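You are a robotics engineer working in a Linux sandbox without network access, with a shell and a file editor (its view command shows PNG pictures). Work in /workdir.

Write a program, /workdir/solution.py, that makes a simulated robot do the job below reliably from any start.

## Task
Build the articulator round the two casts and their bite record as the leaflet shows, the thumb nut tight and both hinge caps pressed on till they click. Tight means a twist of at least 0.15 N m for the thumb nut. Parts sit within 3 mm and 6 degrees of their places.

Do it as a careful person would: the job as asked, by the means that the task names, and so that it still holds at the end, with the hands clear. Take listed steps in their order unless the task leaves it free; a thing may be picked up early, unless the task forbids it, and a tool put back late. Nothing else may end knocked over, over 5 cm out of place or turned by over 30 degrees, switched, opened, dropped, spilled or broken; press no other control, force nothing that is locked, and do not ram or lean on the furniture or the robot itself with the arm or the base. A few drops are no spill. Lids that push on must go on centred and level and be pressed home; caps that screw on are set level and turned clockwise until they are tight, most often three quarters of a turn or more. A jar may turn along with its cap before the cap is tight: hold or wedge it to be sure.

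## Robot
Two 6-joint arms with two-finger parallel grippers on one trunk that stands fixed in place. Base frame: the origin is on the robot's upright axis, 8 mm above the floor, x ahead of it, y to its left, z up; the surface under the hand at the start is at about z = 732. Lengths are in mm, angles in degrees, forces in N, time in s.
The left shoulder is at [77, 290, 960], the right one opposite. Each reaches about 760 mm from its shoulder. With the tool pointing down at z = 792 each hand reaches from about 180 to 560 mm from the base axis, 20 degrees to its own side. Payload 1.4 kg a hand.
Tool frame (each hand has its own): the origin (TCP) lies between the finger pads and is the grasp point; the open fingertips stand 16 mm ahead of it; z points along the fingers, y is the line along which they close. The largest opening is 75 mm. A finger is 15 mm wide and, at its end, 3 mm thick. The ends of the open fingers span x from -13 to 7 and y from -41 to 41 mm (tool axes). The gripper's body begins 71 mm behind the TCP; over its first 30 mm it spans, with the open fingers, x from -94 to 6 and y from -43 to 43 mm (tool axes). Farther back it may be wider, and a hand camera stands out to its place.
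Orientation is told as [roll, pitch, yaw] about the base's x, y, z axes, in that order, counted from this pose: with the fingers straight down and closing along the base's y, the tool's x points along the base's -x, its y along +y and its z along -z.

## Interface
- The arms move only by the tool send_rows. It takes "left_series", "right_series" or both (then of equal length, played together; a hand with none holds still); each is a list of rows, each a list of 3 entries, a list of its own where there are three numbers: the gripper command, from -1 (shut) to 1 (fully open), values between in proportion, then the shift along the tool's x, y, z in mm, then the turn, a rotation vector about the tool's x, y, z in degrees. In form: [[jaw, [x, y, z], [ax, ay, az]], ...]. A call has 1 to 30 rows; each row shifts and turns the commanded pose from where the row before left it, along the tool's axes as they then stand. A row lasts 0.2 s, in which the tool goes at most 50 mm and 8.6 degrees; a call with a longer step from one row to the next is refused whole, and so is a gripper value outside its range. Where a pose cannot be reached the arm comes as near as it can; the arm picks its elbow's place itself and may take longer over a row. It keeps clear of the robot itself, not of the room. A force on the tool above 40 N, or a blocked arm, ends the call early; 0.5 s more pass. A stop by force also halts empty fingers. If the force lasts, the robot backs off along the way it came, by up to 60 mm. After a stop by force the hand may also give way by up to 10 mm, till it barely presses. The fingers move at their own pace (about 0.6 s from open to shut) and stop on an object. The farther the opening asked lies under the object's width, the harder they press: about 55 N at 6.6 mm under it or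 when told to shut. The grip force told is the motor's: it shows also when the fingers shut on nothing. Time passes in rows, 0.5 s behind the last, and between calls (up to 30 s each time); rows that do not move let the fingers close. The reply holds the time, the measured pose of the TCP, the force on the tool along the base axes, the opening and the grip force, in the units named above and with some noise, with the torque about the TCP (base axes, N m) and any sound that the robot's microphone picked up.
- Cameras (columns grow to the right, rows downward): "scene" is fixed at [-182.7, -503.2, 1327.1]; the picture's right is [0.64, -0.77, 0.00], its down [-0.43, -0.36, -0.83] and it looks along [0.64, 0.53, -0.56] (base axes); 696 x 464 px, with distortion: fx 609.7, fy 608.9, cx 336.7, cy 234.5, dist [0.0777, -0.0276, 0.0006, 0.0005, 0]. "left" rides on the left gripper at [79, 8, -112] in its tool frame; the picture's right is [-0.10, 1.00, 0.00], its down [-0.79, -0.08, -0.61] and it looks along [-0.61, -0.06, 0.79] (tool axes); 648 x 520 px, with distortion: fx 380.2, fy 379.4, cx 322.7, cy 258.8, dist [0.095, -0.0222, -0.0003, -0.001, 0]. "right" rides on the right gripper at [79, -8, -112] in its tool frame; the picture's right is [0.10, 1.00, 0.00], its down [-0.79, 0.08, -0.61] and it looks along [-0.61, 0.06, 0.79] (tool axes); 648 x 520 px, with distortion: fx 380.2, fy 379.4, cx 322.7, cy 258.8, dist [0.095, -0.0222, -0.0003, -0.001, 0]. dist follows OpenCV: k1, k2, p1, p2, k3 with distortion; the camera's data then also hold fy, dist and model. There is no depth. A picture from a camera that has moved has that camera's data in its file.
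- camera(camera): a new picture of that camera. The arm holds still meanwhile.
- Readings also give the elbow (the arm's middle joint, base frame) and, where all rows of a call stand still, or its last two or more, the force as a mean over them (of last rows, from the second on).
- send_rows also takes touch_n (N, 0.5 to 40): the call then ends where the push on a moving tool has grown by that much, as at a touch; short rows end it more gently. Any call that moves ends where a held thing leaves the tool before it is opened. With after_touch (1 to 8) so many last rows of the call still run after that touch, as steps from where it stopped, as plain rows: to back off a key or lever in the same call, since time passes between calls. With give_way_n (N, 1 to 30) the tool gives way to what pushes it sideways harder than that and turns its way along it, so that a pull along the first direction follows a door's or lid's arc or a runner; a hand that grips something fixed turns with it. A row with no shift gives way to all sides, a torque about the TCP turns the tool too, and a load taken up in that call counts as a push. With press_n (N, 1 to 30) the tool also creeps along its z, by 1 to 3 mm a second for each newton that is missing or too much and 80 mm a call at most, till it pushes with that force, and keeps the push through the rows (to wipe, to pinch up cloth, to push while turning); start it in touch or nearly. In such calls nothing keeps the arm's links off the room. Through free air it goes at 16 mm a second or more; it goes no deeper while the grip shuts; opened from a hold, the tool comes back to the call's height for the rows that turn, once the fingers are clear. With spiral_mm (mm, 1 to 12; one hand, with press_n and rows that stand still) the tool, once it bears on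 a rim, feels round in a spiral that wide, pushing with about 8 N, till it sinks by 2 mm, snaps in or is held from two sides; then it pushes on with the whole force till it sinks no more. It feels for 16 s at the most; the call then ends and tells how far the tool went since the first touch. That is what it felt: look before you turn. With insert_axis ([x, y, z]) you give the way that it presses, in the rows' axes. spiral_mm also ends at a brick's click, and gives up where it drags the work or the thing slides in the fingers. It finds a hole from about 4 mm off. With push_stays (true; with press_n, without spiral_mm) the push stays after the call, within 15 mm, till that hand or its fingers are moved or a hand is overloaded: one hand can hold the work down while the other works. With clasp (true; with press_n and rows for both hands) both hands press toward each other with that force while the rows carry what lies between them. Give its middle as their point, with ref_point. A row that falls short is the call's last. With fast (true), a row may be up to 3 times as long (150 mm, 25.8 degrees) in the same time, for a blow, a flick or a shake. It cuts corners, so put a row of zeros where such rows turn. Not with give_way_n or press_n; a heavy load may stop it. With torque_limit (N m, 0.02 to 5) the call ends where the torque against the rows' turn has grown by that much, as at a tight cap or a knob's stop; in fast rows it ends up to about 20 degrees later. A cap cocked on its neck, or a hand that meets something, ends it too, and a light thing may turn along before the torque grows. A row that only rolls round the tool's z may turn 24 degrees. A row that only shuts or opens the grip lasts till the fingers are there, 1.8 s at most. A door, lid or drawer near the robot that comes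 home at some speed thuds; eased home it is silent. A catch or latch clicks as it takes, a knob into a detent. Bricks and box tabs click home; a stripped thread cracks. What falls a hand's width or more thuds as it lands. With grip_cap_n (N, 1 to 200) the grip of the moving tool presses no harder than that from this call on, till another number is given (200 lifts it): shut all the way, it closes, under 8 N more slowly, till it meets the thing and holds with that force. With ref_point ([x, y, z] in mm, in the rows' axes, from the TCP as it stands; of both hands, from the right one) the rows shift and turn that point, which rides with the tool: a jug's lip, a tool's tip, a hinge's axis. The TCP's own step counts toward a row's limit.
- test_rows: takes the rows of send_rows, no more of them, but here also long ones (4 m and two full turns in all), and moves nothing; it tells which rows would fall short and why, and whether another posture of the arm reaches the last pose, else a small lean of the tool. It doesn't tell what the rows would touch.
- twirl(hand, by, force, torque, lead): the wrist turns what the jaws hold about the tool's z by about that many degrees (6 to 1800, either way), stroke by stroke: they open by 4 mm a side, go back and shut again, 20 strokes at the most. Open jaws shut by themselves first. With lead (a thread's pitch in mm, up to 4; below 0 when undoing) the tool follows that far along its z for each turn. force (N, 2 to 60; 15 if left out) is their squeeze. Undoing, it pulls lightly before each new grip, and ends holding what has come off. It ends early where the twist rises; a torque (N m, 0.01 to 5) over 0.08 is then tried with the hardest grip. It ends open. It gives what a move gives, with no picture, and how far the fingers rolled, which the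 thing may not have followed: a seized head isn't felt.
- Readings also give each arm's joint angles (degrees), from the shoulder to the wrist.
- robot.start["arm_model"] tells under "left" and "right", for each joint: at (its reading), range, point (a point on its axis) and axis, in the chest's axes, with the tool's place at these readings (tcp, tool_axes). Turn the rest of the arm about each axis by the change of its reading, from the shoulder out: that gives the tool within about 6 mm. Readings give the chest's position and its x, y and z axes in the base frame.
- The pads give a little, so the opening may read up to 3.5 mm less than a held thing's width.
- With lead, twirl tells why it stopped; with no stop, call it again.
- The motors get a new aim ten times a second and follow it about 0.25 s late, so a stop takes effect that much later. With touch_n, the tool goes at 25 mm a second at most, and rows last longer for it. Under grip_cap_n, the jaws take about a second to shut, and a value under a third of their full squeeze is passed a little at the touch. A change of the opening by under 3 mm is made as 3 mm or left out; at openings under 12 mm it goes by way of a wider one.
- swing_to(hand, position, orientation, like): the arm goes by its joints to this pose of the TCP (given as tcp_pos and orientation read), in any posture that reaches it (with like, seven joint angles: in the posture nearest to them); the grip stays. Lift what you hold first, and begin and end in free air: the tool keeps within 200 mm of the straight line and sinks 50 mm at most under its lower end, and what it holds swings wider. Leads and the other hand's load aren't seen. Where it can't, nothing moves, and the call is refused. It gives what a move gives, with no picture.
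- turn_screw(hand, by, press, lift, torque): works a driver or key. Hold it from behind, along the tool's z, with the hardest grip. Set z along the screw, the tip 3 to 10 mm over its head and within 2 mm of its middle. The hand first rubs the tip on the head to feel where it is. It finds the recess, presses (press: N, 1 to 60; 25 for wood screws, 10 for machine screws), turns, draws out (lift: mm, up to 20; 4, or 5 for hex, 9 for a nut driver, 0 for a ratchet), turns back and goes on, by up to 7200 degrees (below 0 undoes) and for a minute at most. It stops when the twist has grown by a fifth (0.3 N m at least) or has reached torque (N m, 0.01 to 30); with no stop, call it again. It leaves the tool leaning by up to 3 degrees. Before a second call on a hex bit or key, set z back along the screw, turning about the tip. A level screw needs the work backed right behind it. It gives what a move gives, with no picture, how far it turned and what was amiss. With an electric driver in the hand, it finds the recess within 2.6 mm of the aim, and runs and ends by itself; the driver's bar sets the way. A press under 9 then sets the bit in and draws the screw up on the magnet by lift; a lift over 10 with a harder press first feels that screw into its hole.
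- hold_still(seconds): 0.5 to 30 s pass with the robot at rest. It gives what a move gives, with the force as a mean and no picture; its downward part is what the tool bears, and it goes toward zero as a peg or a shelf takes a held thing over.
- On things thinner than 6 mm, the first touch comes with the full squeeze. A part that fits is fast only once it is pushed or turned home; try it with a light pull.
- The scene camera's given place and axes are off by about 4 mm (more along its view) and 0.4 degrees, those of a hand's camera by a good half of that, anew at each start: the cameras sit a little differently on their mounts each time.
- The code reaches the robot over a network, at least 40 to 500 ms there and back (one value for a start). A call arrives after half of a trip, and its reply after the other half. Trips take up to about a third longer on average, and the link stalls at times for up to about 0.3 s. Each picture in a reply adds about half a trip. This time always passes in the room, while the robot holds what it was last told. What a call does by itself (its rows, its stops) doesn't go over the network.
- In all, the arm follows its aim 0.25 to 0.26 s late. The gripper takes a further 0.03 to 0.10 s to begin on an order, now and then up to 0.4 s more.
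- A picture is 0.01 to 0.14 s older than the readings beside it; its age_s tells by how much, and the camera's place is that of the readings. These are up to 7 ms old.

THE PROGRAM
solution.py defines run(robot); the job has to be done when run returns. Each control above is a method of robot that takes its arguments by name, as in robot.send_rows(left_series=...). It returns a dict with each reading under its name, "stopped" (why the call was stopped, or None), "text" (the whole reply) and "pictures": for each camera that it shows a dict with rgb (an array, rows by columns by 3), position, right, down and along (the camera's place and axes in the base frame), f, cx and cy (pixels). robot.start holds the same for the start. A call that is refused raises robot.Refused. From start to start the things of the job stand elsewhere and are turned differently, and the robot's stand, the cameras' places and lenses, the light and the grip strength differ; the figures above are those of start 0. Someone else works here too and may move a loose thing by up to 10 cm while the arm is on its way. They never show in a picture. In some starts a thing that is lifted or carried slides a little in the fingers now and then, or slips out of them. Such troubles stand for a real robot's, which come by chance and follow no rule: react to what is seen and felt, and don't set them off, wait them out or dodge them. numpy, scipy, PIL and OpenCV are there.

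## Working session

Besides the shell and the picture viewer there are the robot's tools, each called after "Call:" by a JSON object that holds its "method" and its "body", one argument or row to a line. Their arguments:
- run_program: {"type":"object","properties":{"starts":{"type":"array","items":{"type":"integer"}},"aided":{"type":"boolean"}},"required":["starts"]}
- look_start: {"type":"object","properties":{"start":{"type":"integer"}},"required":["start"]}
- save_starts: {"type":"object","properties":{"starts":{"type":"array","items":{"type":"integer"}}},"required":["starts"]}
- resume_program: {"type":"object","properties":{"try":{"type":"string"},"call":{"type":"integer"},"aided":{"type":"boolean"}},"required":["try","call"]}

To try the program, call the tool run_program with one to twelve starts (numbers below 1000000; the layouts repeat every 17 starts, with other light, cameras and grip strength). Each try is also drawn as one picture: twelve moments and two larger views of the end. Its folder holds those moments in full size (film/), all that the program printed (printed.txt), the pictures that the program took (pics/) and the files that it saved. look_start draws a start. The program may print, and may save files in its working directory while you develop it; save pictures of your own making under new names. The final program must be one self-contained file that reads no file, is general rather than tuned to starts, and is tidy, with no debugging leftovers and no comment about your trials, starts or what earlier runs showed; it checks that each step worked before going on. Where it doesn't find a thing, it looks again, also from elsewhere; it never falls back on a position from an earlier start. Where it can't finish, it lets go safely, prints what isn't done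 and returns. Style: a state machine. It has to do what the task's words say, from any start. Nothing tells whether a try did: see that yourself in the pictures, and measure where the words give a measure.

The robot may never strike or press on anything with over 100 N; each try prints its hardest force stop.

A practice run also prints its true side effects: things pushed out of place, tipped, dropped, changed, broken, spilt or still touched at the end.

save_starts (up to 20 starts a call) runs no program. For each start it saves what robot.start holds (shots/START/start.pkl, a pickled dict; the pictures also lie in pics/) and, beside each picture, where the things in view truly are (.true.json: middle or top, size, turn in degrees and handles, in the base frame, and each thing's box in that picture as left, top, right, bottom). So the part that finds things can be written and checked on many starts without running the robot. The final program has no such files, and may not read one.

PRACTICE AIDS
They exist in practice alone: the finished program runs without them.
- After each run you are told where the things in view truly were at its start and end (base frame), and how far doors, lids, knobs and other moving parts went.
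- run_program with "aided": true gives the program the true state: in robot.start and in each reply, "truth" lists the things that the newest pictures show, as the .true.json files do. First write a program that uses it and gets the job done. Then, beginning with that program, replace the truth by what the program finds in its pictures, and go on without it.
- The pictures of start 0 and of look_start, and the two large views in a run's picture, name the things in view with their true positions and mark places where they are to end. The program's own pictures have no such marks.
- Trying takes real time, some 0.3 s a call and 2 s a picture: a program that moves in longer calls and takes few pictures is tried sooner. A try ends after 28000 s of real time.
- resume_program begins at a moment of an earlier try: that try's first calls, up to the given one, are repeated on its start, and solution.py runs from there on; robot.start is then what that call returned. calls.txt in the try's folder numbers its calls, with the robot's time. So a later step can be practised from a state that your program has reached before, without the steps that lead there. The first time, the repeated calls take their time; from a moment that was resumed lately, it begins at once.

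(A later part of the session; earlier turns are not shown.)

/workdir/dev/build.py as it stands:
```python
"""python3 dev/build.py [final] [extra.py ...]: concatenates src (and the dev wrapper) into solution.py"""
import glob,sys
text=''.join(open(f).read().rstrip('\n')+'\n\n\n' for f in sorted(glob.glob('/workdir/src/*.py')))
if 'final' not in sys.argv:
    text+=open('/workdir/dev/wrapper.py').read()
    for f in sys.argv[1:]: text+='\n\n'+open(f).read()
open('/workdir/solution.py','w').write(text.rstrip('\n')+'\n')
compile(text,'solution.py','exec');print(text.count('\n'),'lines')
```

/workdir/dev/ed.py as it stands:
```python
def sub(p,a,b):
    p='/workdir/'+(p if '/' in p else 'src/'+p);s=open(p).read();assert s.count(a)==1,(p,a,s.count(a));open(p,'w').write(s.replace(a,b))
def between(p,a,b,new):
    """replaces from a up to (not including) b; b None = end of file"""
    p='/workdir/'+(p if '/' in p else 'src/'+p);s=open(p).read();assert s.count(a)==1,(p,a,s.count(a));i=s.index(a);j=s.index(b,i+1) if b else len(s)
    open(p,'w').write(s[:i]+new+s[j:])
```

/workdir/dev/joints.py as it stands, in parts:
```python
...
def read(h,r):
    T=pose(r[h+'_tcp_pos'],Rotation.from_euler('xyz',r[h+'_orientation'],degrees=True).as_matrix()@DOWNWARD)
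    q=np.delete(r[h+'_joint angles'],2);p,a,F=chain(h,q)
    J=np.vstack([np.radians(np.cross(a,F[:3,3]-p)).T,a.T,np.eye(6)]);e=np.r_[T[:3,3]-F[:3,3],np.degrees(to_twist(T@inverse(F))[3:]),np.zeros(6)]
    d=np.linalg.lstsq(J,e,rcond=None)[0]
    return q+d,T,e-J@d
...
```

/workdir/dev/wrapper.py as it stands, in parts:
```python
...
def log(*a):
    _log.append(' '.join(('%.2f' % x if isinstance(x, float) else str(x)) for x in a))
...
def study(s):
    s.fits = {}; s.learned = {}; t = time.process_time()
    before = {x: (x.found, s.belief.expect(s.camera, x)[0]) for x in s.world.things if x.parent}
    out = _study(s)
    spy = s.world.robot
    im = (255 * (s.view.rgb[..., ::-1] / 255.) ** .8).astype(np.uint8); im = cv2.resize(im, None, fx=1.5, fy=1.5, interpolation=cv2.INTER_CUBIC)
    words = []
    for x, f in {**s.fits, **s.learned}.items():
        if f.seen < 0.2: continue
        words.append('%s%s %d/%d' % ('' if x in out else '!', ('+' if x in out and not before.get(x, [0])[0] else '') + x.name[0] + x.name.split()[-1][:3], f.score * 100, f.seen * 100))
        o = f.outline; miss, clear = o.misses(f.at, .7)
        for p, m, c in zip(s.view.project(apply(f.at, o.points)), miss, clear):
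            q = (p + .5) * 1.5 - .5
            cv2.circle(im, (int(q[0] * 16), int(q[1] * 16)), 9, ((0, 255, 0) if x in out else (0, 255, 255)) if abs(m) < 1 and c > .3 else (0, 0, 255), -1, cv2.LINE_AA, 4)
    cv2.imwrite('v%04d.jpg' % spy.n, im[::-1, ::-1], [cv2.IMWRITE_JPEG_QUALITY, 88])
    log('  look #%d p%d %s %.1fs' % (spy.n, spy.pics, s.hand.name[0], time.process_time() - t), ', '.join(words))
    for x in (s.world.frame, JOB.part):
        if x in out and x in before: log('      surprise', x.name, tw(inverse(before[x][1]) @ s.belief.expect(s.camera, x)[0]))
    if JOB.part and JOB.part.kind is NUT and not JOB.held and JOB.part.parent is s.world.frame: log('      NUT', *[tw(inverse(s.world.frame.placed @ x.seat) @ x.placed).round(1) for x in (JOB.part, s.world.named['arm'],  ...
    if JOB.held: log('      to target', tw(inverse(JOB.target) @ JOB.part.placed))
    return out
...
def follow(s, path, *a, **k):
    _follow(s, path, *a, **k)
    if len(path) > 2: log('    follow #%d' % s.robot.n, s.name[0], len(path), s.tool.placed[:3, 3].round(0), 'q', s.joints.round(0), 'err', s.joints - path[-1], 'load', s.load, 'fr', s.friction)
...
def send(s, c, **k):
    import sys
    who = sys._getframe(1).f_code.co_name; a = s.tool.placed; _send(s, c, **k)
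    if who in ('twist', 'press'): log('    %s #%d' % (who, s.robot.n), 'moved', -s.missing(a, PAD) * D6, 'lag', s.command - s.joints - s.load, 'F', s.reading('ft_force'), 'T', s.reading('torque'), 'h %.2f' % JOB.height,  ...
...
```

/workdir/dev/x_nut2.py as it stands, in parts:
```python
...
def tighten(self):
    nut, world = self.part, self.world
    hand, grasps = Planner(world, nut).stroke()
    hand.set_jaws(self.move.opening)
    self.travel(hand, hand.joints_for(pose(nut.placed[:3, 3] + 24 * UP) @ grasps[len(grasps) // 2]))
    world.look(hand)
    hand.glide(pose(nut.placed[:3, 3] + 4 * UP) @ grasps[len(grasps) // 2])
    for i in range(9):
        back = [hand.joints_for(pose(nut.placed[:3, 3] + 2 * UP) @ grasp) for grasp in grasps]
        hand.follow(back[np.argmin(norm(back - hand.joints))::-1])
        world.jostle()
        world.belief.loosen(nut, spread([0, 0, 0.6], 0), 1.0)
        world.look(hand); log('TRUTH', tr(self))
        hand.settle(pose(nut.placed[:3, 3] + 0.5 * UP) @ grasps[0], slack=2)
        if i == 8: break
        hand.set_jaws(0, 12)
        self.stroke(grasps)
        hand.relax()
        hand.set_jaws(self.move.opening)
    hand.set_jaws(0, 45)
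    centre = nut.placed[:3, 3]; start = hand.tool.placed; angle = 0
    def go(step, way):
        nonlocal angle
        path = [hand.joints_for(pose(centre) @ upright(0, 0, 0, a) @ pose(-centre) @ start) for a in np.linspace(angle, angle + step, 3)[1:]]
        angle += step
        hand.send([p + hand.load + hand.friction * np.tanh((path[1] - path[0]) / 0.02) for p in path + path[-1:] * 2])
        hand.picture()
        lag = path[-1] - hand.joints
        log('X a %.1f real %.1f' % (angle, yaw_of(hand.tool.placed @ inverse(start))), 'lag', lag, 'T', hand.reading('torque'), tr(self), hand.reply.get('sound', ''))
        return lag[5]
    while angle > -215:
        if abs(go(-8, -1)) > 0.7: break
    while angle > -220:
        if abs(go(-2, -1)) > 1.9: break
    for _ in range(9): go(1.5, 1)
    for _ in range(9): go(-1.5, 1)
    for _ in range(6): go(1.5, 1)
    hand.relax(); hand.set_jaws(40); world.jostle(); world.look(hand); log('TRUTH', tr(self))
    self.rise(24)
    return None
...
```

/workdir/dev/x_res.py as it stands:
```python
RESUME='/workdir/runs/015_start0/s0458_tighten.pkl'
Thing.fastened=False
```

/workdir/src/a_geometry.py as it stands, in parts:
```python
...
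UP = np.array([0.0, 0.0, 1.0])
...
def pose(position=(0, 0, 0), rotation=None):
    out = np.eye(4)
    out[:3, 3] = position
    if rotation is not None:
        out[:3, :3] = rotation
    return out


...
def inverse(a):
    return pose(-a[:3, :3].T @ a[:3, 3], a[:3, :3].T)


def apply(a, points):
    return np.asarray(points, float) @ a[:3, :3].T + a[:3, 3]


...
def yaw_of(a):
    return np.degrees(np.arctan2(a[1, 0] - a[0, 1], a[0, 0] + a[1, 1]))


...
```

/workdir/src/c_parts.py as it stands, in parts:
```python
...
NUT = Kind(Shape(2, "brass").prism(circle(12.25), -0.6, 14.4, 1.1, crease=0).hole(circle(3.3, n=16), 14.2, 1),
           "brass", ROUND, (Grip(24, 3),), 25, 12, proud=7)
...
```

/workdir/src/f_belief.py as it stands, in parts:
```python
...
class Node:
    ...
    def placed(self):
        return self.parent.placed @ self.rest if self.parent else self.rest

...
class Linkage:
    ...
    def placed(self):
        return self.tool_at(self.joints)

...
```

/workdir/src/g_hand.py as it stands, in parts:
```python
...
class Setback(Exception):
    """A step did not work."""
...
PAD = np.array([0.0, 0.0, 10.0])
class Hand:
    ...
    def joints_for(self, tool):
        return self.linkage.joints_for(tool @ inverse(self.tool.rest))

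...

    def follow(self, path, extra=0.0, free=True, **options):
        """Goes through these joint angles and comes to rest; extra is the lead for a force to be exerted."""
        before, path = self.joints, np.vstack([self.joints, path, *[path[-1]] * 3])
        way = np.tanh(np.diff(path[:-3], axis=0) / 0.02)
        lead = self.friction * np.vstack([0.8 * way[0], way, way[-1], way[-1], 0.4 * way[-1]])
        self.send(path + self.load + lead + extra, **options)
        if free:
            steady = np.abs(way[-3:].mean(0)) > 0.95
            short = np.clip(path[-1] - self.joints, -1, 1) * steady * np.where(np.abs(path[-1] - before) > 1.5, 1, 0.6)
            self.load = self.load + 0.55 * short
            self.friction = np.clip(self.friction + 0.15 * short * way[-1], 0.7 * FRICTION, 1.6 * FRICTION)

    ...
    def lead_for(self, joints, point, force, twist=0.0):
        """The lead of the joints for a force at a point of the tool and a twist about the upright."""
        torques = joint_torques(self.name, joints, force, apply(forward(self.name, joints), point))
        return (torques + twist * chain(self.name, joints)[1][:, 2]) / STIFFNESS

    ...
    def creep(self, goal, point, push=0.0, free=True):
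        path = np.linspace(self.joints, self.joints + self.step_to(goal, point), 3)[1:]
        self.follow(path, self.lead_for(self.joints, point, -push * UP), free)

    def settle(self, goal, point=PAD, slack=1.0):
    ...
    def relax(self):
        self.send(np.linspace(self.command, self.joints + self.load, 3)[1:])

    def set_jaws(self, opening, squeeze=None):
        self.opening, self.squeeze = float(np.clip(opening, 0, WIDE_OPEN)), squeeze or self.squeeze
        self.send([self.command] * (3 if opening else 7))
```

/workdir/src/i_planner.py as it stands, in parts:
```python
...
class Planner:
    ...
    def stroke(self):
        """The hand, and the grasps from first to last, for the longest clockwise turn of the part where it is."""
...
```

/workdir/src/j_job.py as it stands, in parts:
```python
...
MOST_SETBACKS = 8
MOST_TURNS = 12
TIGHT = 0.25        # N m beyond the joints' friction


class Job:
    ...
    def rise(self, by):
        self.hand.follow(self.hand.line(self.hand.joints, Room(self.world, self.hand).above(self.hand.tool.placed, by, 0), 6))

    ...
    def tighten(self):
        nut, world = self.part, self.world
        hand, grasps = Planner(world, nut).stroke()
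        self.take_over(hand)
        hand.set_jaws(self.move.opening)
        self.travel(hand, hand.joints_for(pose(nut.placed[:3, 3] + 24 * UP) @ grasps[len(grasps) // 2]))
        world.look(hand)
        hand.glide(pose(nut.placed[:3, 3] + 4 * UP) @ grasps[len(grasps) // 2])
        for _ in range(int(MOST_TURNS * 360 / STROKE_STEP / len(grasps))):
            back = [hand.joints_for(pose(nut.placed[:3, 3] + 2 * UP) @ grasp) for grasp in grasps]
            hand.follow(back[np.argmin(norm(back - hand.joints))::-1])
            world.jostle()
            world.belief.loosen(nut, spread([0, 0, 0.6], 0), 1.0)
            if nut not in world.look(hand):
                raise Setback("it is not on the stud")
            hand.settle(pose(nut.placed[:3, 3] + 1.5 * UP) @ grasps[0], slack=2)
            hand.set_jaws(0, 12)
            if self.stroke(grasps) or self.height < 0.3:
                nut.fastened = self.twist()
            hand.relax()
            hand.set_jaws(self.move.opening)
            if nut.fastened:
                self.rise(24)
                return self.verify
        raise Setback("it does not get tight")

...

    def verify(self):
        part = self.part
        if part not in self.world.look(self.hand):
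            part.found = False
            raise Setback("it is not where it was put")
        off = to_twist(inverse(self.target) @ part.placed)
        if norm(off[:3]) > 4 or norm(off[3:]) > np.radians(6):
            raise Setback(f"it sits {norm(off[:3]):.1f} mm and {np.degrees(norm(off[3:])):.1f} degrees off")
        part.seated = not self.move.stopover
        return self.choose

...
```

```bash
cd /workdir; grep "^X\|TRUTH\|SETB\|send_rows\|Error" runs/017_start0/log.txt | cut -c1-260 | sed 's/  */ /g; s/| fram.*\]/ fr/'
```

```text
TRUTH nut [412 93 859] 147 | cast [412 93 828] -90 | reco [409 94 796] -90 | arm [402 93 841] -90  fr -90
TRUTH nut [411 95 859] -75 | cast [411 95 828] -97 | reco [409 95 796] -92 | arm [401 94 841] -91  fr -90
TRUTH nut [411 95 858] 63 | cast [411 95 828] -98 | reco [409 95 796] -93 | arm [401 95 841] -92  fr -90
TRUTH nut [411 95 858] -159 | cast [411 95 828] -98 | reco [409 95 796] -93 | arm [401 95 841] -92  fr -90
TRUTH nut [411 95 857] -21 | cast [411 95 828] -98 | reco [409 95 796] -94 | arm [401 95 841] -92  fr -90
TRUTH nut [412 96 856] 127 | cast [411 96 828] -97 | reco [409 95 796] -94 | arm [401 95 840] -91  fr -90
TRUTH nut [412 96 856] -98 | cast [411 96 828] -97 | reco [409 95 796] -94 | arm [401 95 840] -91  fr -90
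TRUTH nut [412 96 855] 38 | cast [411 96 828] -97 | reco [409 95 796] -94 | arm [401 95 840] -91  fr -90
TRUTH nut [411 96 854] 174 | cast [411 96 828] -97 | reco [408 95 796] -93 | arm [401 95 840] -91  fr -90
X a -8.0 real -7.4 lag [ 0.05 0.11 -0.16 0.1 -0.17 -0.45] T [0.05 0.11 0.02] nut [411 96 854] 161 | cast [411 96 828] -95 | reco [408 95 796] -93 | arm [401 95 840] -91  fr -90 
X a -16.0 real -16.0 lag [ 0.06 -0.17 0.27 -0.09 -0.02 0.06] T [-0.03 0.02 0.08] nut [412 96 854] 152 | cast [411 96 828] -96 | reco [409 95 796] -93 | arm [401 95 840] -91  fr -90 
X a -24.0 real -23.6 lag [ 0.01 -0.06 0.12 -0.06 0.15 -0.29] T [-0.01 0.01 0.07] nut [412 96 854] 144 | cast [411 96 828] -97 | reco [409 95 796] -94 | arm [401 95 840] -91  fr -90 
X a -32.0 real -31.4 lag [ 0.03 -0.15 0.23 -0.24 0.21 -0.48] T [ 0.01 -0.02 0.07] nut [412 96 854] 137 | cast [411 96 828] -97 | reco [409 95 796] -94 | arm [402 95 840] -91  fr -90 
X a -40.0 real -39.5 lag [ 0.24 0.01 -0.03 0.01 0.48 -0.31] T [0.09 0. 0.05] nut [412 96 854] 129 | cast [411 96 828] -97 | reco [409 95 796] -94 | arm [401 95 840] -91  fr -90 
X a -48.0 real -47.4 lag [ 0.28 -0.11 0.18 -0.29 0.49 -0.31] T [0.01 0.02 0.06] nut [412 96 854] 121 | cast [412 96 828] -97 | reco [409 95 796] -94 | arm [402 95 841] -91  fr -90 
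X a -56.0 real -55.6 lag [ 0.2 -0.13 0.12 -0.15 0.43 -0.27] T [0. 0.02 0.05] nut [412 96 854] 113 | cast [412 96 828] -97 | reco [409 95 796] -94 | arm [402 95 840] -91  fr -90 
X a -64.0 real -63.3 lag [ 0.21 0.05 -0.1 -0.04 0.43 -0.53] T [ 0.01 -0.03 0.01] nut [412 96 854] 105 | cast [412 96 828] -97 | reco [409 95 796] -94 | arm [402 95 840] -91  fr -90 
X a -72.0 real -71.4 lag [ 0.14 -0.07 0.05 -0.18 0.3 -0.45] T [ 0. -0.03 0.09] nut [412 96 854] 97 | cast [412 96 828] -97 | reco [409 95 796] -94 | arm [402 95 840] -91  fr -90 
X a -80.0 real -79.4 lag [ 0.26 0.07 -0.14 -0.02 0.42 -0.39] T [-0.02 0.02 0.07] nut [412 96 854] 89 | cast [412 96 828] -97 | reco [409 95 796] -94 | arm [402 95 840] -91  fr -90 
X a -88.0 real -87.4 lag [ 0.2 0.19 -0.36 0.15 0.32 -0.51] T [-0.03 0.08 0.04] nut [412 96 854] 81 | cast [412 96 828] -97 | reco [409 95 796] -94 | arm [402 95 840] -91  fr -90 
X a -96.0 real -95.3 lag [ 0.33 0.2 -0.36 0.14 0.51 -0.44] T [0. 0.05 0.06] nut [412 96 854] 73 | cast [412 96 828] -98 | reco [409 95 796] -94 | arm [402 95 840] -91  fr -90 
X a -104.0 real -103.3 lag [ 0.28 0.25 -0.42 0.17 0.48 -0.54] T [0. 0.06 0.04] nut [412 96 854] 65 | cast [412 96 828] -98 | reco [409 95 796] -94 | arm [402 95 840] -91  fr -90 
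X a -112.0 real -111.0 lag [ 0.28 0.31 -0.49 0.2 0.3 -0.78] T [-0.01 0.1 0.02] nut [412 96 854] 57 | cast [412 96 828] -98 | reco [409 95 796] -94 | arm [402 95 840] -91  fr -90 
X a -114.0 real -113.3 lag [ 0.37 0.17 -0.37 0.13 0.52 -0.37] T [-0.01 0.02 0.07] nut [412 96 854] 55 | cast [412 96 828] -98 | reco [409 95 796] -94 | arm [402 95 840] -91  fr -90 
X a -116.0 real -115.4 lag [ 0.47 0.25 -0.41 0.12 0.63 -0.2 ] T [-0.02 0. 0.05] nut [412 96 854] 53 | cast [412 96 828] -98 | reco [409 95 796] -95 | arm [402 95 840] -92  fr -90 
X a -118.0 real -117.0 lag [ 0.38 0.2 -0.3 0.09 0.5 -0.66] T [0.01 0.01 0.07] nut [412 96 854] 51 | cast [412 96 828] -98 | reco [409 95 796] -95 | arm [402 95 840] -92  fr -90 
X a -120.0 real -119.4 lag [ 0.41 0.21 -0.38 0.14 0.58 -0.24] T [0. 0.02 0.08] nut [412 96 854] 49 | cast [412 96 828] -98 | reco [409 95 796] -95 | arm [402 95 840] -92  fr -90 
X a -122.0 real -121.4 lag [ 0.44 0.13 -0.27 0.08 0.63 -0.29] T [-0.05 -0.02 0.08] nut [412 96 854] 47 | cast [412 96 828] -98 | reco [409 95 796] -95 | arm [402 95 840] -92  fr -90 
X a -124.0 real -123.4 lag [ 0.45 0.16 -0.27 0.04 0.62 -0.3 ] T [-0.04 -0.01 0.07] nut [412 96 854] 45 | cast [412 96 828] -98 | reco [409 95 796] -95 | arm [402 95 840] -92  fr -90 
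X a -126.0 real -125.3 lag [ 0.43 0.09 -0.21 0.04 0.56 -0.36] T [ 0. -0.02 0.1 ] nut [412 96 854] 43 | cast [412 96 828] -98 | reco [409 95 796] -95 | arm [402 95 840] -92  fr -90 
X a -128.0 real -127.4 lag [ 0.39 0.27 -0.47 0.21 0.52 -0.27] T [-0.03 0.03 0.04] nut [412 96 854] 41 | cast [412 96 828] -98 | reco [409 95 796] -95 | arm [402 95 840] -92  fr -90 
X a -130.0 real -129.0 lag [ 0.35 0.19 -0.31 0.09 0.37 -0.73] T [-0.04 0.06 0.03] nut [412 96 854] 39 | cast [412 96 828] -98 | reco [409 95 796] -95 | arm [402 95 840] -92  fr -90 
X a -132.0 real -131.4 lag [ 0.38 0.32 -0.54 0.26 0.43 -0.29] T [-0.03 0.05 0.07] nut [412 96 854] 37 | cast [412 96 828] -98 | reco [409 95 796] -95 | arm [402 95 840] -92  fr -90 
X a -134.0 real -133.1 lag [ 0.35 0.23 -0.45 0.21 0.34 -0.62] T [-0.04 0.03 0.05] nut [412 96 854] 35 | cast [412 96 828] -98 | reco [409 95 796] -95 | arm [401 95 840] -92  fr -90 
X a -136.0 real -135.4 lag [ 0.28 0.15 -0.33 0.1 0.3 -0.4 ] T [-0.03 -0.01 0.05] nut [412 96 854] 33 | cast [412 96 828] -98 | reco [409 95 796] -95 | arm [401 95 840] -92  fr -90 
X a -138.0 real -137.3 lag [ 0.32 0.22 -0.43 0.21 0.31 -0.45] T [-0.06 -0.01 0.03] nut [412 96 854] 31 | cast [411 96 828] -98 | reco [409 95 796] -95 | arm [401 95 840] -92  fr -90 
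X a -140.0 real -139.4 lag [ 0.23 0.22 -0.34 0.14 0.19 -0.36] T [-0.05 0.01 0.05] nut [412 96 854] 29 | cast [411 96 828] -98 | reco [409 95 796] -95 | arm [401 95 840] -92  fr -90 
X a -142.0 real -141.0 lag [ 0.25 0.24 -0.38 0.17 0.16 -0.77] T [-0.07 -0.01 0.05] nut [412 96 854] 27 | cast [411 96 828] -98 | reco [409 95 796] -95 | arm [401 95 840] -92  fr -90 
X a -144.0 real -143.1 lag [ 0.26 0.31 -0.56 0.35 0.14 -0.65] T [-0.04 0.06 0.03] nut [412 96 854] 25 | cast [411 96 828] -98 | reco [409 95 796] -95 | arm [401 95 840] -92  fr -90 
X a -146.0 real -145.2 lag [ 0.26 0.25 -0.43 0.24 0.16 -0.62] T [-0.04 0. 0.06] nut [412 96 854] 23 | cast [411 96 828] -98 | reco [409 95 796] -95 | arm [401 95 840] -92  fr -90 
X a -148.0 real -147.4 lag [ 0.29 0.23 -0.43 0.18 0.35 -0.43] T [-0.03 0. 0.04] nut [412 96 854] 21 | cast [411 96 828] -98 | reco [409 95 796] -95 | arm [401 95 840] -92  fr -90 
X a -150.0 real -149.3 lag [ 0.35 0.13 -0.27 0.1 0.29 -0.41] T [-0.03 0.01 0.02] nut [412 96 854] 19 | cast [411 96 828] -98 | reco [409 95 796] -95 | arm [401 95 840] -92  fr -90 
X a -152.0 real -151.2 lag [ 0.31 0.22 -0.41 0.19 0.33 -0.53] T [-0.01 -0.02 0.02] nut [412 96 854] 17 | cast [411 96 828] -98 | reco [409 95 796] -95 | arm [401 95 840] -92  fr -90 
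X a -154.0 real -153.2 lag [ 0.3 0.25 -0.44 0.24 0.28 -0.53] T [-0.01 0.07 0.06] nut [411 96 854] 15 | cast [411 96 828] -98 | reco [409 95 796] -95 | arm [401 95 840] -92  fr -90 
X a -156.0 real -155.1 lag [ 0.18 0.23 -0.4 0.2 0.11 -0.69] T [-0.05 0.05 0.05] nut [411 96 854] 13 | cast [411 96 828] -98 | reco [409 95 796] -95 | arm [401 95 840] -92  fr -90 
X a -158.0 real -157.5 lag [ 0.27 0.16 -0.25 0. 0.32 -0.34] T [-0.05 0.02 0.06] nut [411 96 854] 11 | cast [411 96 828] -98 | reco [409 95 796] -95 | arm [401 95 840] -92  fr -90 
X a -160.0 real -159.0 lag [ 0.27 0.21 -0.38 0.14 0.21 -0.68] T [0. 0.05 0.06] nut [411 96 854] 10 | cast [411 96 828] -98 | reco [409 95 796] -95 | arm [401 95 840] -92  fr -90 
X a -162.0 real -161.2 lag [ 0.25 0.33 -0.51 0.26 0.2 -0.56] T [-0.01 0.03 0.05] nut [411 96 854] 7 | cast [411 96 828] -98 | reco [409 95 796] -95 | arm [401 95 840] -92  fr -90 
X a -164.0 real -163.4 lag [ 0.27 0.39 -0.69 0.34 0.24 -0.37] T [0.02 0.07 0.01] nut [411 96 854] 5 | cast [411 96 828] -98 | reco [409 95 796] -95 | arm [401 95 840] -92  fr -90 
X a -166.0 real -165.4 lag [ 0.28 0.27 -0.48 0.21 0.33 -0.37] T [0. 0.04 0.08] nut [411 96 854] 3 | cast [411 96 828] -98 | reco [409 95 796] -94 | arm [401 95 840] -92  fr -90 
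X a -168.0 real -167.2 lag [ 0.25 0.25 -0.36 0.16 0.15 -0.65] T [-0.04 0.05 0.04] nut [411 96 854] 1 | cast [411 96 828] -98 | reco [409 95 796] -94 | arm [401 95 840] -92  fr -90 
X a -170.0 real -169.4 lag [ 0.25 0.28 -0.46 0.19 0.25 -0.35] T [-0.05 0.02 0.05] nut [411 96 854] -1 | cast [411 96 828] -98 | reco [409 95 796] -94 | arm [401 95 840] -92  fr -90 
X a -172.0 real -171.4 lag [ 0.28 0.26 -0.46 0.22 0.29 -0.39] T [-0.03 0.02 0.07] nut [411 96 854] -3 | cast [411 96 828] -98 | reco [409 95 796] -94 | arm [401 95 840] -92  fr -90 
X a -174.0 real -173.5 lag [ 0.27 0.26 -0.45 0.15 0.37 -0.25] T [-0.01 0.01 0.04] nut [411 96 854] -5 | cast [411 96 828] -98 | reco [409 96 796] -94 | arm [401 95 840] -92  fr -90 
X a -176.0 real -174.9 lag [ 0.24 0.21 -0.35 0.17 0.2 -0.8 ] T [-0.05 0.06 0.03] nut [411 96 854] -6 | cast [411 96 828] -98 | reco [409 96 796] -94 | arm [401 95 840] -92  fr -90 
X a -178.0 real -177.2 lag [ 0.24 0.27 -0.46 0.19 0.24 -0.57] T [-0.03 0.04 0.03] nut [411 96 854] -9 | cast [411 96 828] -98 | reco [409 96 796] -94 | arm [401 95 840] -92  fr -90 
X a -180.0 real -179.3 lag [ 0.26 0.18 -0.3 0.06 0.26 -0.5 ] T [-0.02 0.04 0.06] nut [411 96 854] -11 | cast [411 96 828] -98 | reco [409 96 796] -94 | arm [401 95 840] -92  fr -90 
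X a -182.0 real 178.7 lag [ 0.32 0.06 -0.12 -0.12 0.35 -0.39] T [-0.03 0. 0.07] nut [411 96 854] -13 | cast [411 96 828] -98 | reco [409 96 796] -94 | arm [401 95 840] -92  fr -90 
X a -184.0 real 177.0 lag [ 0.29 0.11 -0.08 -0.07 0.27 -0.7 ] T [0.01 0.04 0.04] nut [411 96 854] -14 | cast [411 96 828] -98 | reco [409 96 796] -94 | arm [401 95 840] -92  fr -90 
X a -186.0 real 174.8 lag [ 0.29 0.09 -0.17 -0.06 0.31 -0.52] T [-0.03 0.04 0.04] nut [411 96 854] -17 | cast [411 96 828] -98 | reco [409 96 796] -94 | arm [401 95 840] -92  fr -90 
X a -188.0 real 173.1 lag [ 0.3 -0.04 0. -0.13 0.28 -0.84] T [-0.01 0.02 0.09] nut [411 96 854] -18 | cast [411 96 828] -98 | reco [409 96 796] -94 | arm [401 95 840] -92  fr -90 
X a -190.0 real 170.9 lag [ 0.3 -0.01 0.07 -0.27 0.3 -0.59] T [-0.06 0.03 0.06] nut [411 96 854] -20 | cast [411 96 828] -98 | reco [409 96 796] -94 | arm [401 95 840] -92  fr -90 
X a -192.0 real 168.9 lag [ 0.31 -0.15 0.2 -0.34 0.32 -0.61] T [-0.05 0.02 0.06] nut [411 96 854] -22 | cast [411 96 828] -98 | reco [409 96 796] -94 | arm [401 95 840] -92  fr -90 
X a -194.0 real 166.8 lag [ 0.3 -0.07 0.1 -0.27 0.36 -0.47] T [-0.05 0.03 0.07] nut [411 96 854] -24 | cast [411 96 828] -98 | reco [409 96 796] -94 | arm [401 95 840] -92  fr -90 
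X a -196.0 real 164.9 lag [ 0.34 -0.09 0.12 -0.24 0.35 -0.62] T [-0.02 0.03 0.05] nut [411 96 854] -26 | cast [411 96 828] -98 | reco [409 96 796] -94 | arm [401 95 840] -92  fr -90 
X a -198.0 real 162.7 lag [ 0.35 0.02 -0.03 -0.17 0.36 -0.43] T [-0.03 0.03 0.05] nut [411 96 854] -28 | cast [411 96 828] -98 | reco [409 96 796] -94 | arm [401 95 840] -92  fr -90 
X a -200.0 real 160.9 lag [ 0.3 0.08 -0.09 -0.13 0.36 -0.57] T [-0.01 0.02 0.05] nut [411 96 854] -30 | cast [411 96 828] -98 | reco [409 96 796] -94 | arm [401 95 840] -92  fr -90 
X a -202.0 real 158.8 lag [ 0.37 -0.06 0.05 -0.21 0.37 -0.48] T [-0.02 0.05 0.03] nut [411 96 854] -32 | cast [411 96 828] -98 | reco [409 96 796] -94 | arm [401 95 840] -92  fr -90 
X a -204.0 real 156.8 lag [ 0.26 -0.08 0.16 -0.31 0.34 -0.49] T [-0.01 0.04 0.09] nut [411 96 854] -34 | cast [411 96 828] -98 | reco [409 96 796] -94 | arm [401 95 840] -92  fr -90 
X a -206.0 real 154.8 lag [ 0.3 0.31 -0.47 0.28 0.28 -0.57] T [0. 0.07 0.09] nut [411 96 854] -36 | cast [410 96 828] -98 | reco [408 96 796] -94 | arm [400 96 840] -92  fr -90 
X a -208.0 real 152.9 lag [ 0.29 0.29 -0.39 0.16 0.25 -0.61] T [0. 0.02 0.01] nut [411 96 854] -38 | cast [410 96 828] -98 | reco [408 96 796] -94 | arm [400 96 840] -92  fr -90 
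X a -210.0 real 150.9 lag [ 0.26 0.17 -0.22 0.03 0.27 -0.7 ] T [0.02 0.02 0.04] nut [411 96 854] -40 | cast [410 96 828] -98 | reco [408 96 796] -94 | arm [400 95 840] -92  fr -90 
X a -212.0 real 149.0 lag [ 0.29 0.12 -0.09 -0.13 0.23 -0.72] T [-0.04 0.04 0.06] nut [411 96 854] -42 | cast [410 96 828] -98 | reco [408 96 796] -94 | arm [400 95 840] -92  fr -90 
X a -214.0 real 146.9 lag [ 0.23 0.13 -0.05 -0.26 0.22 -0.66] T [-0.03 0. 0.04] nut [411 96 854] -44 | cast [410 96 828] -98 | reco [408 96 796] -94 | arm [400 95 840] -92  fr -90 
X a -216.0 real 144.8 lag [ 0.27 0.1 -0.16 -0.18 0.19 -0.58] T [-0.04 0.02 0.05] nut [410 96 854] -46 | cast [410 96 828] -98 | reco [408 96 796] -94 | arm [400 95 840] -92  fr -90 
X a -218.0 real 142.7 lag [ 0.17 0.06 -0.08 -0.28 0.14 -0.6 ] T [-0.04 0.03 0.03] nut [410 96 854] -48 | cast [410 96 828] -98 | reco [408 96 796] -94 | arm [400 95 840] -92  fr -90 
X a -220.0 real 140.6 lag [ 0.21 0.03 -0.04 -0.29 0.08 -0.46] T [-0.03 0.03 0.02] nut [410 96 854] -50 | cast [410 96 828] -98 | reco [408 96 796] -94 | arm [400 95 840] -92  fr -90 
X a -218.5 real 141.9 lag [ 0.05 -0.05 -0.02 -0.13 0.3 -0.28] T [-0.02 0.08 -0.01] nut [410 96 854] -49 | cast [410 96 828] -97 | reco [408 96 796] -93 | arm [400 95 840] -91  fr -90 
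X a -217.0 real 143.7 lag [ 0.16 -0.01 0.01 -0.09 0.25 -0.49] T [ 0.04 0.09 -0.05] nut [410 96 854] -48 | cast [410 96 828] -96 | reco [408 96 796] -93 | arm [400 95 840] -90  fr -90 
X a -215.5 real 145.0 lag [ 0.2 0.06 -0.07 -0.13 0.22 -0.27] T [ 0.01 0.06 -0.06] nut [410 96 854] -46 | cast [410 96 828] -96 | reco [408 96 796] -92 | arm [400 95 840] -90  fr -90 
X a -214.0 real 146.7 lag [ 0.21 -0.05 0.06 -0.2 0.29 -0.44] T [ 0.03 0.06 -0.05] nut [410 96 854] -45 | cast [410 96 828] -95 | reco [408 96 796] -92 | arm [400 95 840] -90  fr -90 
X a -212.5 real 147.9 lag [ 0.27 0.02 -0.06 -0.13 0.26 -0.13] T [-0.01 0.09 -0.03] nut [410 96 854] -43 | cast [410 96 828] -95 | reco [408 96 796] -92 | arm [400 96 840] -90  fr -90 
X a -211.0 real 149.4 lag [ 0.27 0.08 -0.13 -0.11 0.28 -0.13] T [ 0.03 0.04 -0.07] nut [410 96 854] -42 | cast [410 97 828] -94 | reco [408 96 796] -92 | arm [400 96 840] -90  fr -90 
X a -209.5 real 151.2 lag [ 0.26 -0.02 0.03 -0.22 0.28 -0.37] T [ 0.01 0.04 -0.04] nut [410 96 854] -40 | cast [410 97 828] -94 | reco [408 96 796] -91 | arm [401 96 840] -90  fr -90 
X a -208.0 real 152.6 lag [ 0.25 -0.04 0.01 -0.19 0.22 -0.29] T [ 0.05 0.09 -0.02] nut [410 96 854] -39 | cast [410 97 828] -94 | reco [408 96 796] -91 | arm [401 96 840] -90  fr -90 
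X a -206.5 real 154.3 lag [ 0.29 -0.04 0.03 -0.16 0.25 -0.54] T [-0.01 0.08 -0.04] nut [410 96 854] -37 | cast [410 96 828] -94 | reco [408 96 796] -91 | arm [400 96 840] -90  fr -90 
X a -208.0 real 153.0 lag [ 0.26 0.07 0.02 -0.31 0.18 -0.67] T [-0.07 0.04 0.04] nut [410 96 854] -38 | cast [410 96 828] -94 | reco [408 96 796] -91 | arm [401 96 840] -91  fr -90 
X a -209.5 real 151.2 lag [ 0.29 0.16 -0.23 -0.17 0.24 -0.43] T [-0.01 0.06 0.06] nut [410 96 854] -40 | cast [410 96 828] -95 | reco [408 96 796] -92 | arm [400 96 840] -91  fr -90 
X a -211.0 real 149.8 lag [ 0.2 0.11 -0.2 -0.18 0.21 -0.56] T [-0.02 0.03 0.03] nut [410 96 854] -41 | cast [410 96 828] -95 | reco [408 96 796] -92 | arm [400 96 840] -91  fr -90 
X a -212.5 real 148.2 lag [ 0.3 0.02 -0.06 -0.28 0.24 -0.46] T [-0.05 0.03 0.07] nut [410 96 854] -43 | cast [410 96 828] -96 | reco [408 96 796] -92 | arm [400 95 840] -92  fr -90 
X a -214.0 real 146.7 lag [ 0.22 0.01 0.07 -0.39 0.25 -0.53] T [-0.05 0.02 0.06] nut [410 96 854] -44 | cast [410 96 828] -97 | reco [408 96 796] -92 | arm [400 95 840] -91  fr -90 
X a -215.5 real 145.3 lag [ 0.18 -0.02 0.1 -0.39 0.19 -0.62] T [-0.05 0.05 0.07] nut [410 96 854] -46 | cast [410 96 828] -97 | reco [408 96 796] -92 | arm [400 95 840] -91  fr -90 
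X a -217.0 real 143.8 lag [ 0.17 -0.12 0.21 -0.5 0.23 -0.6 ] T [-0.03 -0.01 0.01] nut [410 96 854] -47 | cast [410 96 828] -97 | reco [408 96 796] -93 | arm [400 95 840] -91  fr -90 
X a -218.5 real 142.3 lag [ 0.1 0.08 -0.15 -0.19 0.15 -0.62] T [-0.04 0. 0.02] nut [410 96 854] -49 | cast [410 96 828] -97 | reco [408 96 796] -93 | arm [400 95 840] -91  fr -90 
X a -220.0 real 140.8 lag [ 0.07 0.06 -0.04 -0.24 0.12 -0.73] T [-0.07 0.02 0.05] nut [410 96 854] -50 | cast [410 96 828] -98 | reco [408 96 796] -93 | arm [400 95 840] -91  fr -90 
X a -218.5 real 142.1 lag [ 0.1 -0.03 -0.06 -0.07 0.26 -0.53] T [ 0.02 0.07 -0.04] nut [410 96 854] -49 | cast [410 96 828] -96 | reco [408 96 796] -93 | arm [400 95 840] -90  fr -90 
X a -217.0 real 143.5 lag [ 0.1 0.04 -0.1 -0.07 0.14 -0.31] T [ 0.03 0.06 -0.02] nut [410 96 854] -48 | cast [410 96 828] -96 | reco [408 96 796] -92 | arm [400 95 840] -90  fr -90 
X a -215.5 real 145.2 lag [ 0.13 -0. -0.03 -0.11 0.15 -0.56] T [ 0. 0.04 -0.07] nut [410 96 854] -46 | cast [410 96 828] -95 | reco [408 96 796] -92 | arm [400 95 840] -90  fr -90 
X a -214.0 real 146.6 lag [ 0.19 -0.02 0.04 -0.19 0.17 -0.43] T [ 0. 0.04 -0.04] nut [410 96 854] -44 | cast [410 96 828] -95 | reco [408 96 796] -92 | arm [401 95 840] -90  fr -90 
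X a -212.5 real 147.9 lag [ 0.16 -0.11 0.15 -0.32 0.19 -0.32] T [0.06 0.04 0. ] nut [410 96 854] -43 | cast [410 96 828] -95 | reco [408 96 796] -92 | arm [401 95 840] -90  fr -90 
X a -211.0 real 149.4 lag [ 0.21 -0.01 -0.03 -0.2 0.22 -0.19] T [ 0.01 0.01 -0.04] nut [410 96 854] -42 | cast [410 96 828] -94 | reco [408 96 796] -91 | arm [401 95 840] -90  fr -90 
TRUTH nut [410 96 854] -42 | cast [410 96 828] -94 | reco [408 96 796] -91 | arm [401 95 840] -90  fr -90
```

```bash
cd /workdir && python3 - <<'E'
s=open('dev/x_nut2.py').read()
s=s.replace("range(9):\n        back","range(11):\n        back").replace("if i == 8: break","if i == 10: break").replace("self.stroke(grasps)","self.stroke(grasps if i < 9 else grasps[:16])")
s=s.replace("if abs(go(-8, -1)) > 0.7: break","if abs(go(-5, -1)) > 1.0: break").replace("> 1.9: break","> 2.1: break")
open('dev/x_nut2.py','w').write(s)
E
python3 dev/build.py dev/x_nut2.py
```

```text
1951 lines
```

Call:
{"method": "resume_program", "body": {
  "try": "015_start0",
  "call": 458,
  "aided": true
}}

```text
start 0: the program ran to its end; ended at 1168 s after 188 calls; force stops 0; side effects: none; picture: runs/018_start0/film.png
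truly, at the start (base frame, mm): incisal table middle [336.0, 327.0, 743.0], turned -77.0 degrees; mounting plate middle [498.0, 230.0, 742.0], turned -176.0 degrees; yellow lower cast middle [255.0, 137.0, 752.0], turned 17.0 degrees; bite record middle [508.0, 323.0, 738.0], turned 77.0 degrees; green upper cast middle [317.0, 241.0, 763.0], turned -35.0 degrees; fork post middle [555.0, -164.0, 799.0], turned -102.0 degrees; fork post middle [534.0, -262.0, 799.0], turned -102.0 degrees; articulator arm middle [400.0, -92.0, 738.0], turned -83.0 degrees; incisal pin middle [545.0, -215.0, 795.0], turned -102.0 degrees; hinge cap middle [350.0, -237.0, 740.0], turned 122.0 degrees; hinge cap middle [283.0, -275.0, 740.0], turned 169.0 degrees; thumb nut middle [278.0, -18.0, 739.0], turned 134.0 degrees; articulator frame middle [402.0, 94.0, 746.0], turned -90.0 degrees; post stand middle [545.0, -213.0, 747.0], turned -102.0 degrees; articulator leaflet middle [653.0, 95.0, 865.0], turned -90.0 degrees
truly, at the end (base frame, mm): incisal table middle [340.0, 94.0, 753.0], turned -127.0 degrees; mounting plate middle [411.0, 94.0, 752.0], turned -91.0 degrees; yellow lower cast middle [411.0, 95.0, 775.0], turned -91.0 degrees; bite record middle [409.0, 96.0, 796.0], turned -95.0 degrees; green upper cast middle [412.0, 95.0, 828.0], turned -94.0 degrees; fork post middle [468.0, 150.0, 797.0], turned -89.0 degrees; fork post middle [469.0, 39.0, 798.0], turned -89.0 degrees; articulator arm middle [402.0, 94.0, 840.0], turned -88.0 degrees; incisal pin middle [544.0, -215.0, 795.0], turned -103.0 degrees; hinge cap middle [350.0, -237.0, 740.0], turned 122.0 degrees; hinge cap middle [283.0, -275.0, 740.0], turned 169.0 degrees; thumb nut middle [412.0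, 95.0, 853.0], turned 128.0 degrees; articulator frame middle [402.0, 94.0, 746.0], turned -90.0 degrees; articulator leaflet middle [653.0, 95.0, 865.0], turned -90.0 degrees; disinfectant spray bottle middle [527.0, -555.0, 1015.0], turned -90.0 degrees; post stand middle [543.0, -213.0, 747.0], turned -103.0 degrees
calls 646 pics 53 clock 1168 cpu 7
```

```bash
cd /workdir; grep "^X\|TRUTH\|SETB\|send_rows\|Error" runs/018_start0/log.txt | sed 's/  */ /g; s/\[[0-9]* [0-9]* [0-9]*\]//g; s/lag \[.* \([-0-9.]*\) *\] T \[.* \([-0-9.][-0-9.]*\) *\]/lag \1 T \2/; s/|//g; s/  */ /g' | tail -48
```

```text
TRUTH nut -24 cast -98 reco -94 arm -92 fram -90
TRUTH nut 126 cast -97 reco -94 arm -92 fram -90
TRUTH nut -97 cast -98 reco -94 arm -92 fram -90
TRUTH nut 38 cast -98 reco -94 arm -92 fram -90
TRUTH nut 173 cast -98 reco -94 arm -92 fram -90
TRUTH nut -52 cast -98 reco -95 arm -92 fram -90
TRUTH nut -174 cast -98 reco -95 arm -92 fram -90
X a -5.0 real -4.6 lag -0.39 T 0.07 nut -178 cast -98 reco -95 arm -92 fram -90 
X a -10.0 real -9.4 lag -0.68 T 0.06 nut 177 cast -98 reco -95 arm -92 fram -90 
X a -15.0 real -14.9 lag T 0.08 nut 171 cast -98 reco -95 arm -92 fram -90 
X a -20.0 real -19.6 lag -0.45 T 0.07 nut 167 cast -98 reco -95 arm -92 fram -90 
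X a -25.0 real -24.8 lag -0.16 T 0.09 nut 161 cast -98 reco -95 arm -92 fram -90 
X a -30.0 real -30.0 lag 0.01 T 0.07 nut 156 cast -98 reco -95 arm -92 fram -90 
X a -35.0 real -34.7 lag -0.29 T 0.07 nut 151 cast -98 reco -95 arm -92 fram -90 
X a -40.0 real -39.5 lag T 0.09 nut 147 cast -98 reco -95 arm -92 fram -90 
X a -45.0 real -44.1 lag -0.78 T 0.12 nut 142 cast -98 reco -95 arm -92 fram -90 
X a -50.0 real -48.9 lag -0.92 T 0.16 nut 137 cast -99 reco -95 arm -93 fram -90 
X a -55.0 real -53.2 lag -1.56 T 0.27 nut 133 cast -99 reco -95 arm -93 fram -90 
X a -57.0 real -55.4 lag -1.32 T 0.29 nut 131 cast -100 reco -95 arm -93 fram -90 
X a -59.0 real -56.9 lag -1.73 T 0.28 nut 129 cast -100 reco -96 arm -94 fram -90 
X a -61.0 real -58.8 lag -1.98 T 0.32 nut 128 cast -100 reco -96 arm -94 fram -90 
X a -63.0 real -60.6 lag -2.04 T 0.37 nut 126 cast -100 reco -96 arm -94 fram -90 
X a -65.0 real -62.3 lag -2.43 T 0.4 nut 124 cast -101 reco -97 arm -94 fram -90 
X a -63.5 real -62.1 lag -1.23 T 0.12 nut 124 cast -100 reco -97 arm -94 fram -90 
X a -62.0 real -61.3 lag -0.46 T -0.02 nut 125 cast -100 reco -96 arm -93 fram -90 
X a -60.5 real -60.1 lag -0.09 T 0. nut 126 cast -99 reco -96 arm -92 fram -90 
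X a -59.0 real -58.8 lag 0.07 T -0.07 nut 127 cast -97 reco -96 arm -91 fram -90 
X a -57.5 real -57.3 lag 0.01 T -0.05 nut 129 cast -96 reco -95 arm -90 fram -90 
X a -56.0 real -55.9 lag 0.17 T -0.05 nut 130 cast -95 reco -94 arm -88 fram -90 
X a -54.5 real -54.7 lag T -0.15 nut 131 cast -94 reco -93 arm -87 fram -90 
X a -53.0 real -53.6 lag 0.77 T -0.17 nut 132 cast -93 reco -93 arm -87 fram -90 
X a -51.5 real -51.9 lag 0.48 T -0.14 nut 132 cast -93 reco -93 arm -86 fram -90 
X a -53.0 real -52.7 lag -0.29 T 0.02 nut 132 cast -93 reco -93 arm -87 fram -90 
X a -54.5 real -54.4 lag -0.09 T 0.03 nut 130 cast -95 reco -93 arm -89 fram -90 
X a -56.0 real -55.5 lag -0.53 T 0.07 nut 129 cast -96 reco -94 arm -90 fram -90 
X a -57.5 real -56.8 lag -0.53 T 0.11 nut 127 cast -98 reco -95 arm -91 fram -90 
X a -59.0 real -57.9 lag -1.03 T 0.14 nut 126 cast -99 reco -95 arm -92 fram -90 
X a -60.5 real -58.8 lag -1.53 T 0.27 nut 125 cast -99 reco -96 arm -93 fram -90 
X a -62.0 real -59.6 lag -2.22 T 0.37 nut 125 cast -100 reco -96 arm -94 fram -90 
X a -63.5 real -60.9 lag -2.33 T 0.43 nut 124 cast -100 reco -96 arm -94 fram -90 
X a -65.0 real -62.4 lag -2.27 T 0.41 nut 122 cast -101 reco -97 arm -94 fram -90 
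X a -63.5 real -62.2 lag -1.16 T 0.14 nut 122 cast -100 reco -96 arm -94 fram -90 
X a -62.0 real -61.4 lag -0.28 T 0.01 nut 123 cast -100 reco -96 arm -94 fram -90 
X a -60.5 real -59.9 lag -0.31 T -0.02 nut 124 cast -98 reco -95 arm -92 fram -90 
X a -59.0 real -58.7 lag -0.09 T -0.05 nut 126 cast -97 reco -95 arm -91 fram -90 
X a -57.5 real -57.4 lag 0.08 T -0.08 nut 127 cast -96 reco -95 arm -90 fram -90 
X a -56.0 real -55.7 lag -0.14 T -0.11 nut 128 cast -94 reco -95 arm -88 fram -90 
TRUTH nut 128 cast -94 reco -95 arm -88 fram -90
```

```bash
cd /workdir
cd dev && python3 - <<'E'
from ed import *
between('j_job.py',"            hand.settle(pose(nut.placed[:3, 3] + 1.5 * UP) @ grasps[0], slack=2)","    def verify(self):",'''            hand.settle(pose(nut.placed[:3, 3] + 1.0 * UP) @ grasps[0], slack=2)
            hand.set_jaws(0, 35)
            if self.stroke(grasps):
                nut.fastened = self.twist()
            hand.relax()
            hand.set_jaws(self.move.opening)
            if nut.fastened:
                self.rise(24)
                return self.verify
        raise Setback("it does not get tight")

    def stroke(self, grasps):
        """Turns the nut, bearing down so that the cast does not turn along; tells whether the nut began to bind."""
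        hand, start = self.hand, self.part.placed[:3, 3] + 1.0 * UP
        pull = np.clip(2 * (apply(self.world.frame.placed, self.part.seat[:3, 3]) - start), -3, 3) * [1, 1, 0] - 0.5 * UP
        shares = np.minimum(np.linspace(0, 3, len(grasps)), 1)
        path = [hand.joints_for(pose(start + share * pull) @ grasp) for share, grasp in zip(shares, grasps)]
        if self.height < 2.5:
            path = [joints for a, b in zip(path, path[1:]) for joints in (a, (a + b) / 2)]
        try:
            hand.follow([hand.joints] * 2 + path[1:], BEARING_DOWN, free=False, torque_limit=0.12)
        except Setback as stop:
            if "torque" not in str(stop):
                raise
            return True
        return False

    def twist(self):
        """Twists the nut; tells whether it stands against the full twist."""
        hand, stood = self.hand, 0
        for _ in range(30):
            before, lead = hand.tool.placed, hand.lead_for(hand.joints, PAD, 0 * UP, -TIGHT)
            lead += hand.friction * np.tanh(lead / 0.3) * [0, 0, 0, 1, 1, 1] + hand.lead_for(hand.joints, PAD, -BEARING_DOWN * UP)
            hand.send([hand.joints + hand.load + lead] * 3)
            stood = stood + 1 if yaw_of(hand.tool.placed @ inverse(before)) > -0.25 else 0
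            if stood == 2:
                return True
        return False

''')
sub('j_job.py',"MOST_TURNS = 12\n","MOST_TURNS = 12\nBEARING_DOWN = 8.0  # N\n")
between('g_hand.py',"    def follow(self, path, extra","        if free:",'''    def follow(self, path, push=0.0, point=PAD, free=True, **options):
        """Goes through these joint angles and comes to rest, all the while pushing down at a point of the tool."""
        before, path = self.joints, np.vstack([self.joints, path, *[path[-1]] * 3])
        way = np.tanh(np.diff(path[:-3], axis=0) / 0.02)
        lead = self.friction * np.vstack([0.8 * way[0], way, way[-1], way[-1], 0.4 * way[-1]])
        if push:
            lead += [self.lead_for(joints, point, -push * UP) for joints in path]
        self.send(path + self.load + lead, **options)
''')
sub('g_hand.py',"self.follow(path, self.lead_for(self.joints, point, -push * UP), free)","self.follow(path, push, point, free)")
sub('dev/wrapper.py',"    if JOB.held: log(","    if JOB.part and JOB.part.kind is NUT and spy.truth: log('      TRUTH', *['%s %s %d' % (t['name'].split()[-1][:4], np.array(t['centre']).astype(int), t['yaw']) for k in ('thumb nut', 'green upper cast', 'bite record', 'articulator arm', 'articulator frame') for t in spy.truth if t['name'] == k])\n    if JOB.held: log(")
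E
cd ..; python3 dev/build.py dev/x_res.py
```

```text
1912 lines
```

Call:
{"method": "resume_program", "body": {
  "try": "015_start0",
  "call": 458,
  "aided": true
}}

```text
start 0: the program ran to its end; ended at 1559 s after 372 calls; force stops 0; side effects: ar pin is still touched; picture: runs/019_start0/film.png
truly, at the start (base frame, mm): incisal table middle [336.0, 327.0, 743.0], turned -77.0 degrees; mounting plate middle [498.0, 230.0, 742.0], turned -176.0 degrees; yellow lower cast middle [255.0, 137.0, 752.0], turned 17.0 degrees; bite record middle [508.0, 323.0, 738.0], turned 77.0 degrees; green upper cast middle [317.0, 241.0, 763.0], turned -35.0 degrees; fork post middle [555.0, -164.0, 799.0], turned -102.0 degrees; fork post middle [534.0, -262.0, 799.0], turned -102.0 degrees; articulator arm middle [400.0, -92.0, 738.0], turned -83.0 degrees; incisal pin middle [545.0, -215.0, 795.0], turned -102.0 degrees; hinge cap middle [350.0, -237.0, 740.0], turned 122.0 degrees; hinge cap middle [283.0, -275.0, 740.0], turned 169.0 degrees; thumb nut middle [278.0, -18.0, 739.0], turned 134.0 degrees; articulator frame middle [402.0, 94.0, 746.0], turned -90.0 degrees; post stand middle [545.0, -213.0, 747.0], turned -102.0 degrees; articulator leaflet middle [653.0, 95.0, 865.0], turned -90.0 degrees
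truly, at the end (base frame, mm): incisal table middle [339.0, 94.0, 753.0], turned -132.0 degrees; mounting plate middle [411.0, 94.0, 752.0], turned -91.0 degrees; yellow lower cast middle [410.0, 95.0, 775.0], turned -91.0 degrees; bite record middle [406.0, 95.0, 796.0], turned -91.0 degrees; green upper cast middle [408.0, 95.0, 828.0], turned -95.0 degrees; fork post middle [467.0, 149.0, 798.0], turned -90.0 degrees; fork post middle [468.0, 40.0, 798.0], turned -90.0 degrees; articulator arm middle [399.0, 94.0, 840.0], turned -89.0 degrees; incisal pin middle [338.0, 93.0, 815.0], turned -45.0 degrees; hinge cap middle [465.0, 149.0, 855.0], turned 165.0 degrees; hinge cap middle [467.0, 40.0, 855.0], turned -146.0 degrees; thumb nut middle [408.0, 95.0, 853.0], turned 135.0 degrees; articulator frame middle [402.0, 94.0, 746.0], turned -90.0 degrees; articulator leaflet middle [653.0, 95.0, 865.0], turned -90.0 degrees; model tongue middle [392.0, 590.0, 754.0], turned -90.0 degrees; model molar middle [314.0, 681.0, 762.0], turned -90.0 degrees
insert, incisal pin: it does not go in
calls 830 pics 44 clock 1559 cpu 18
```

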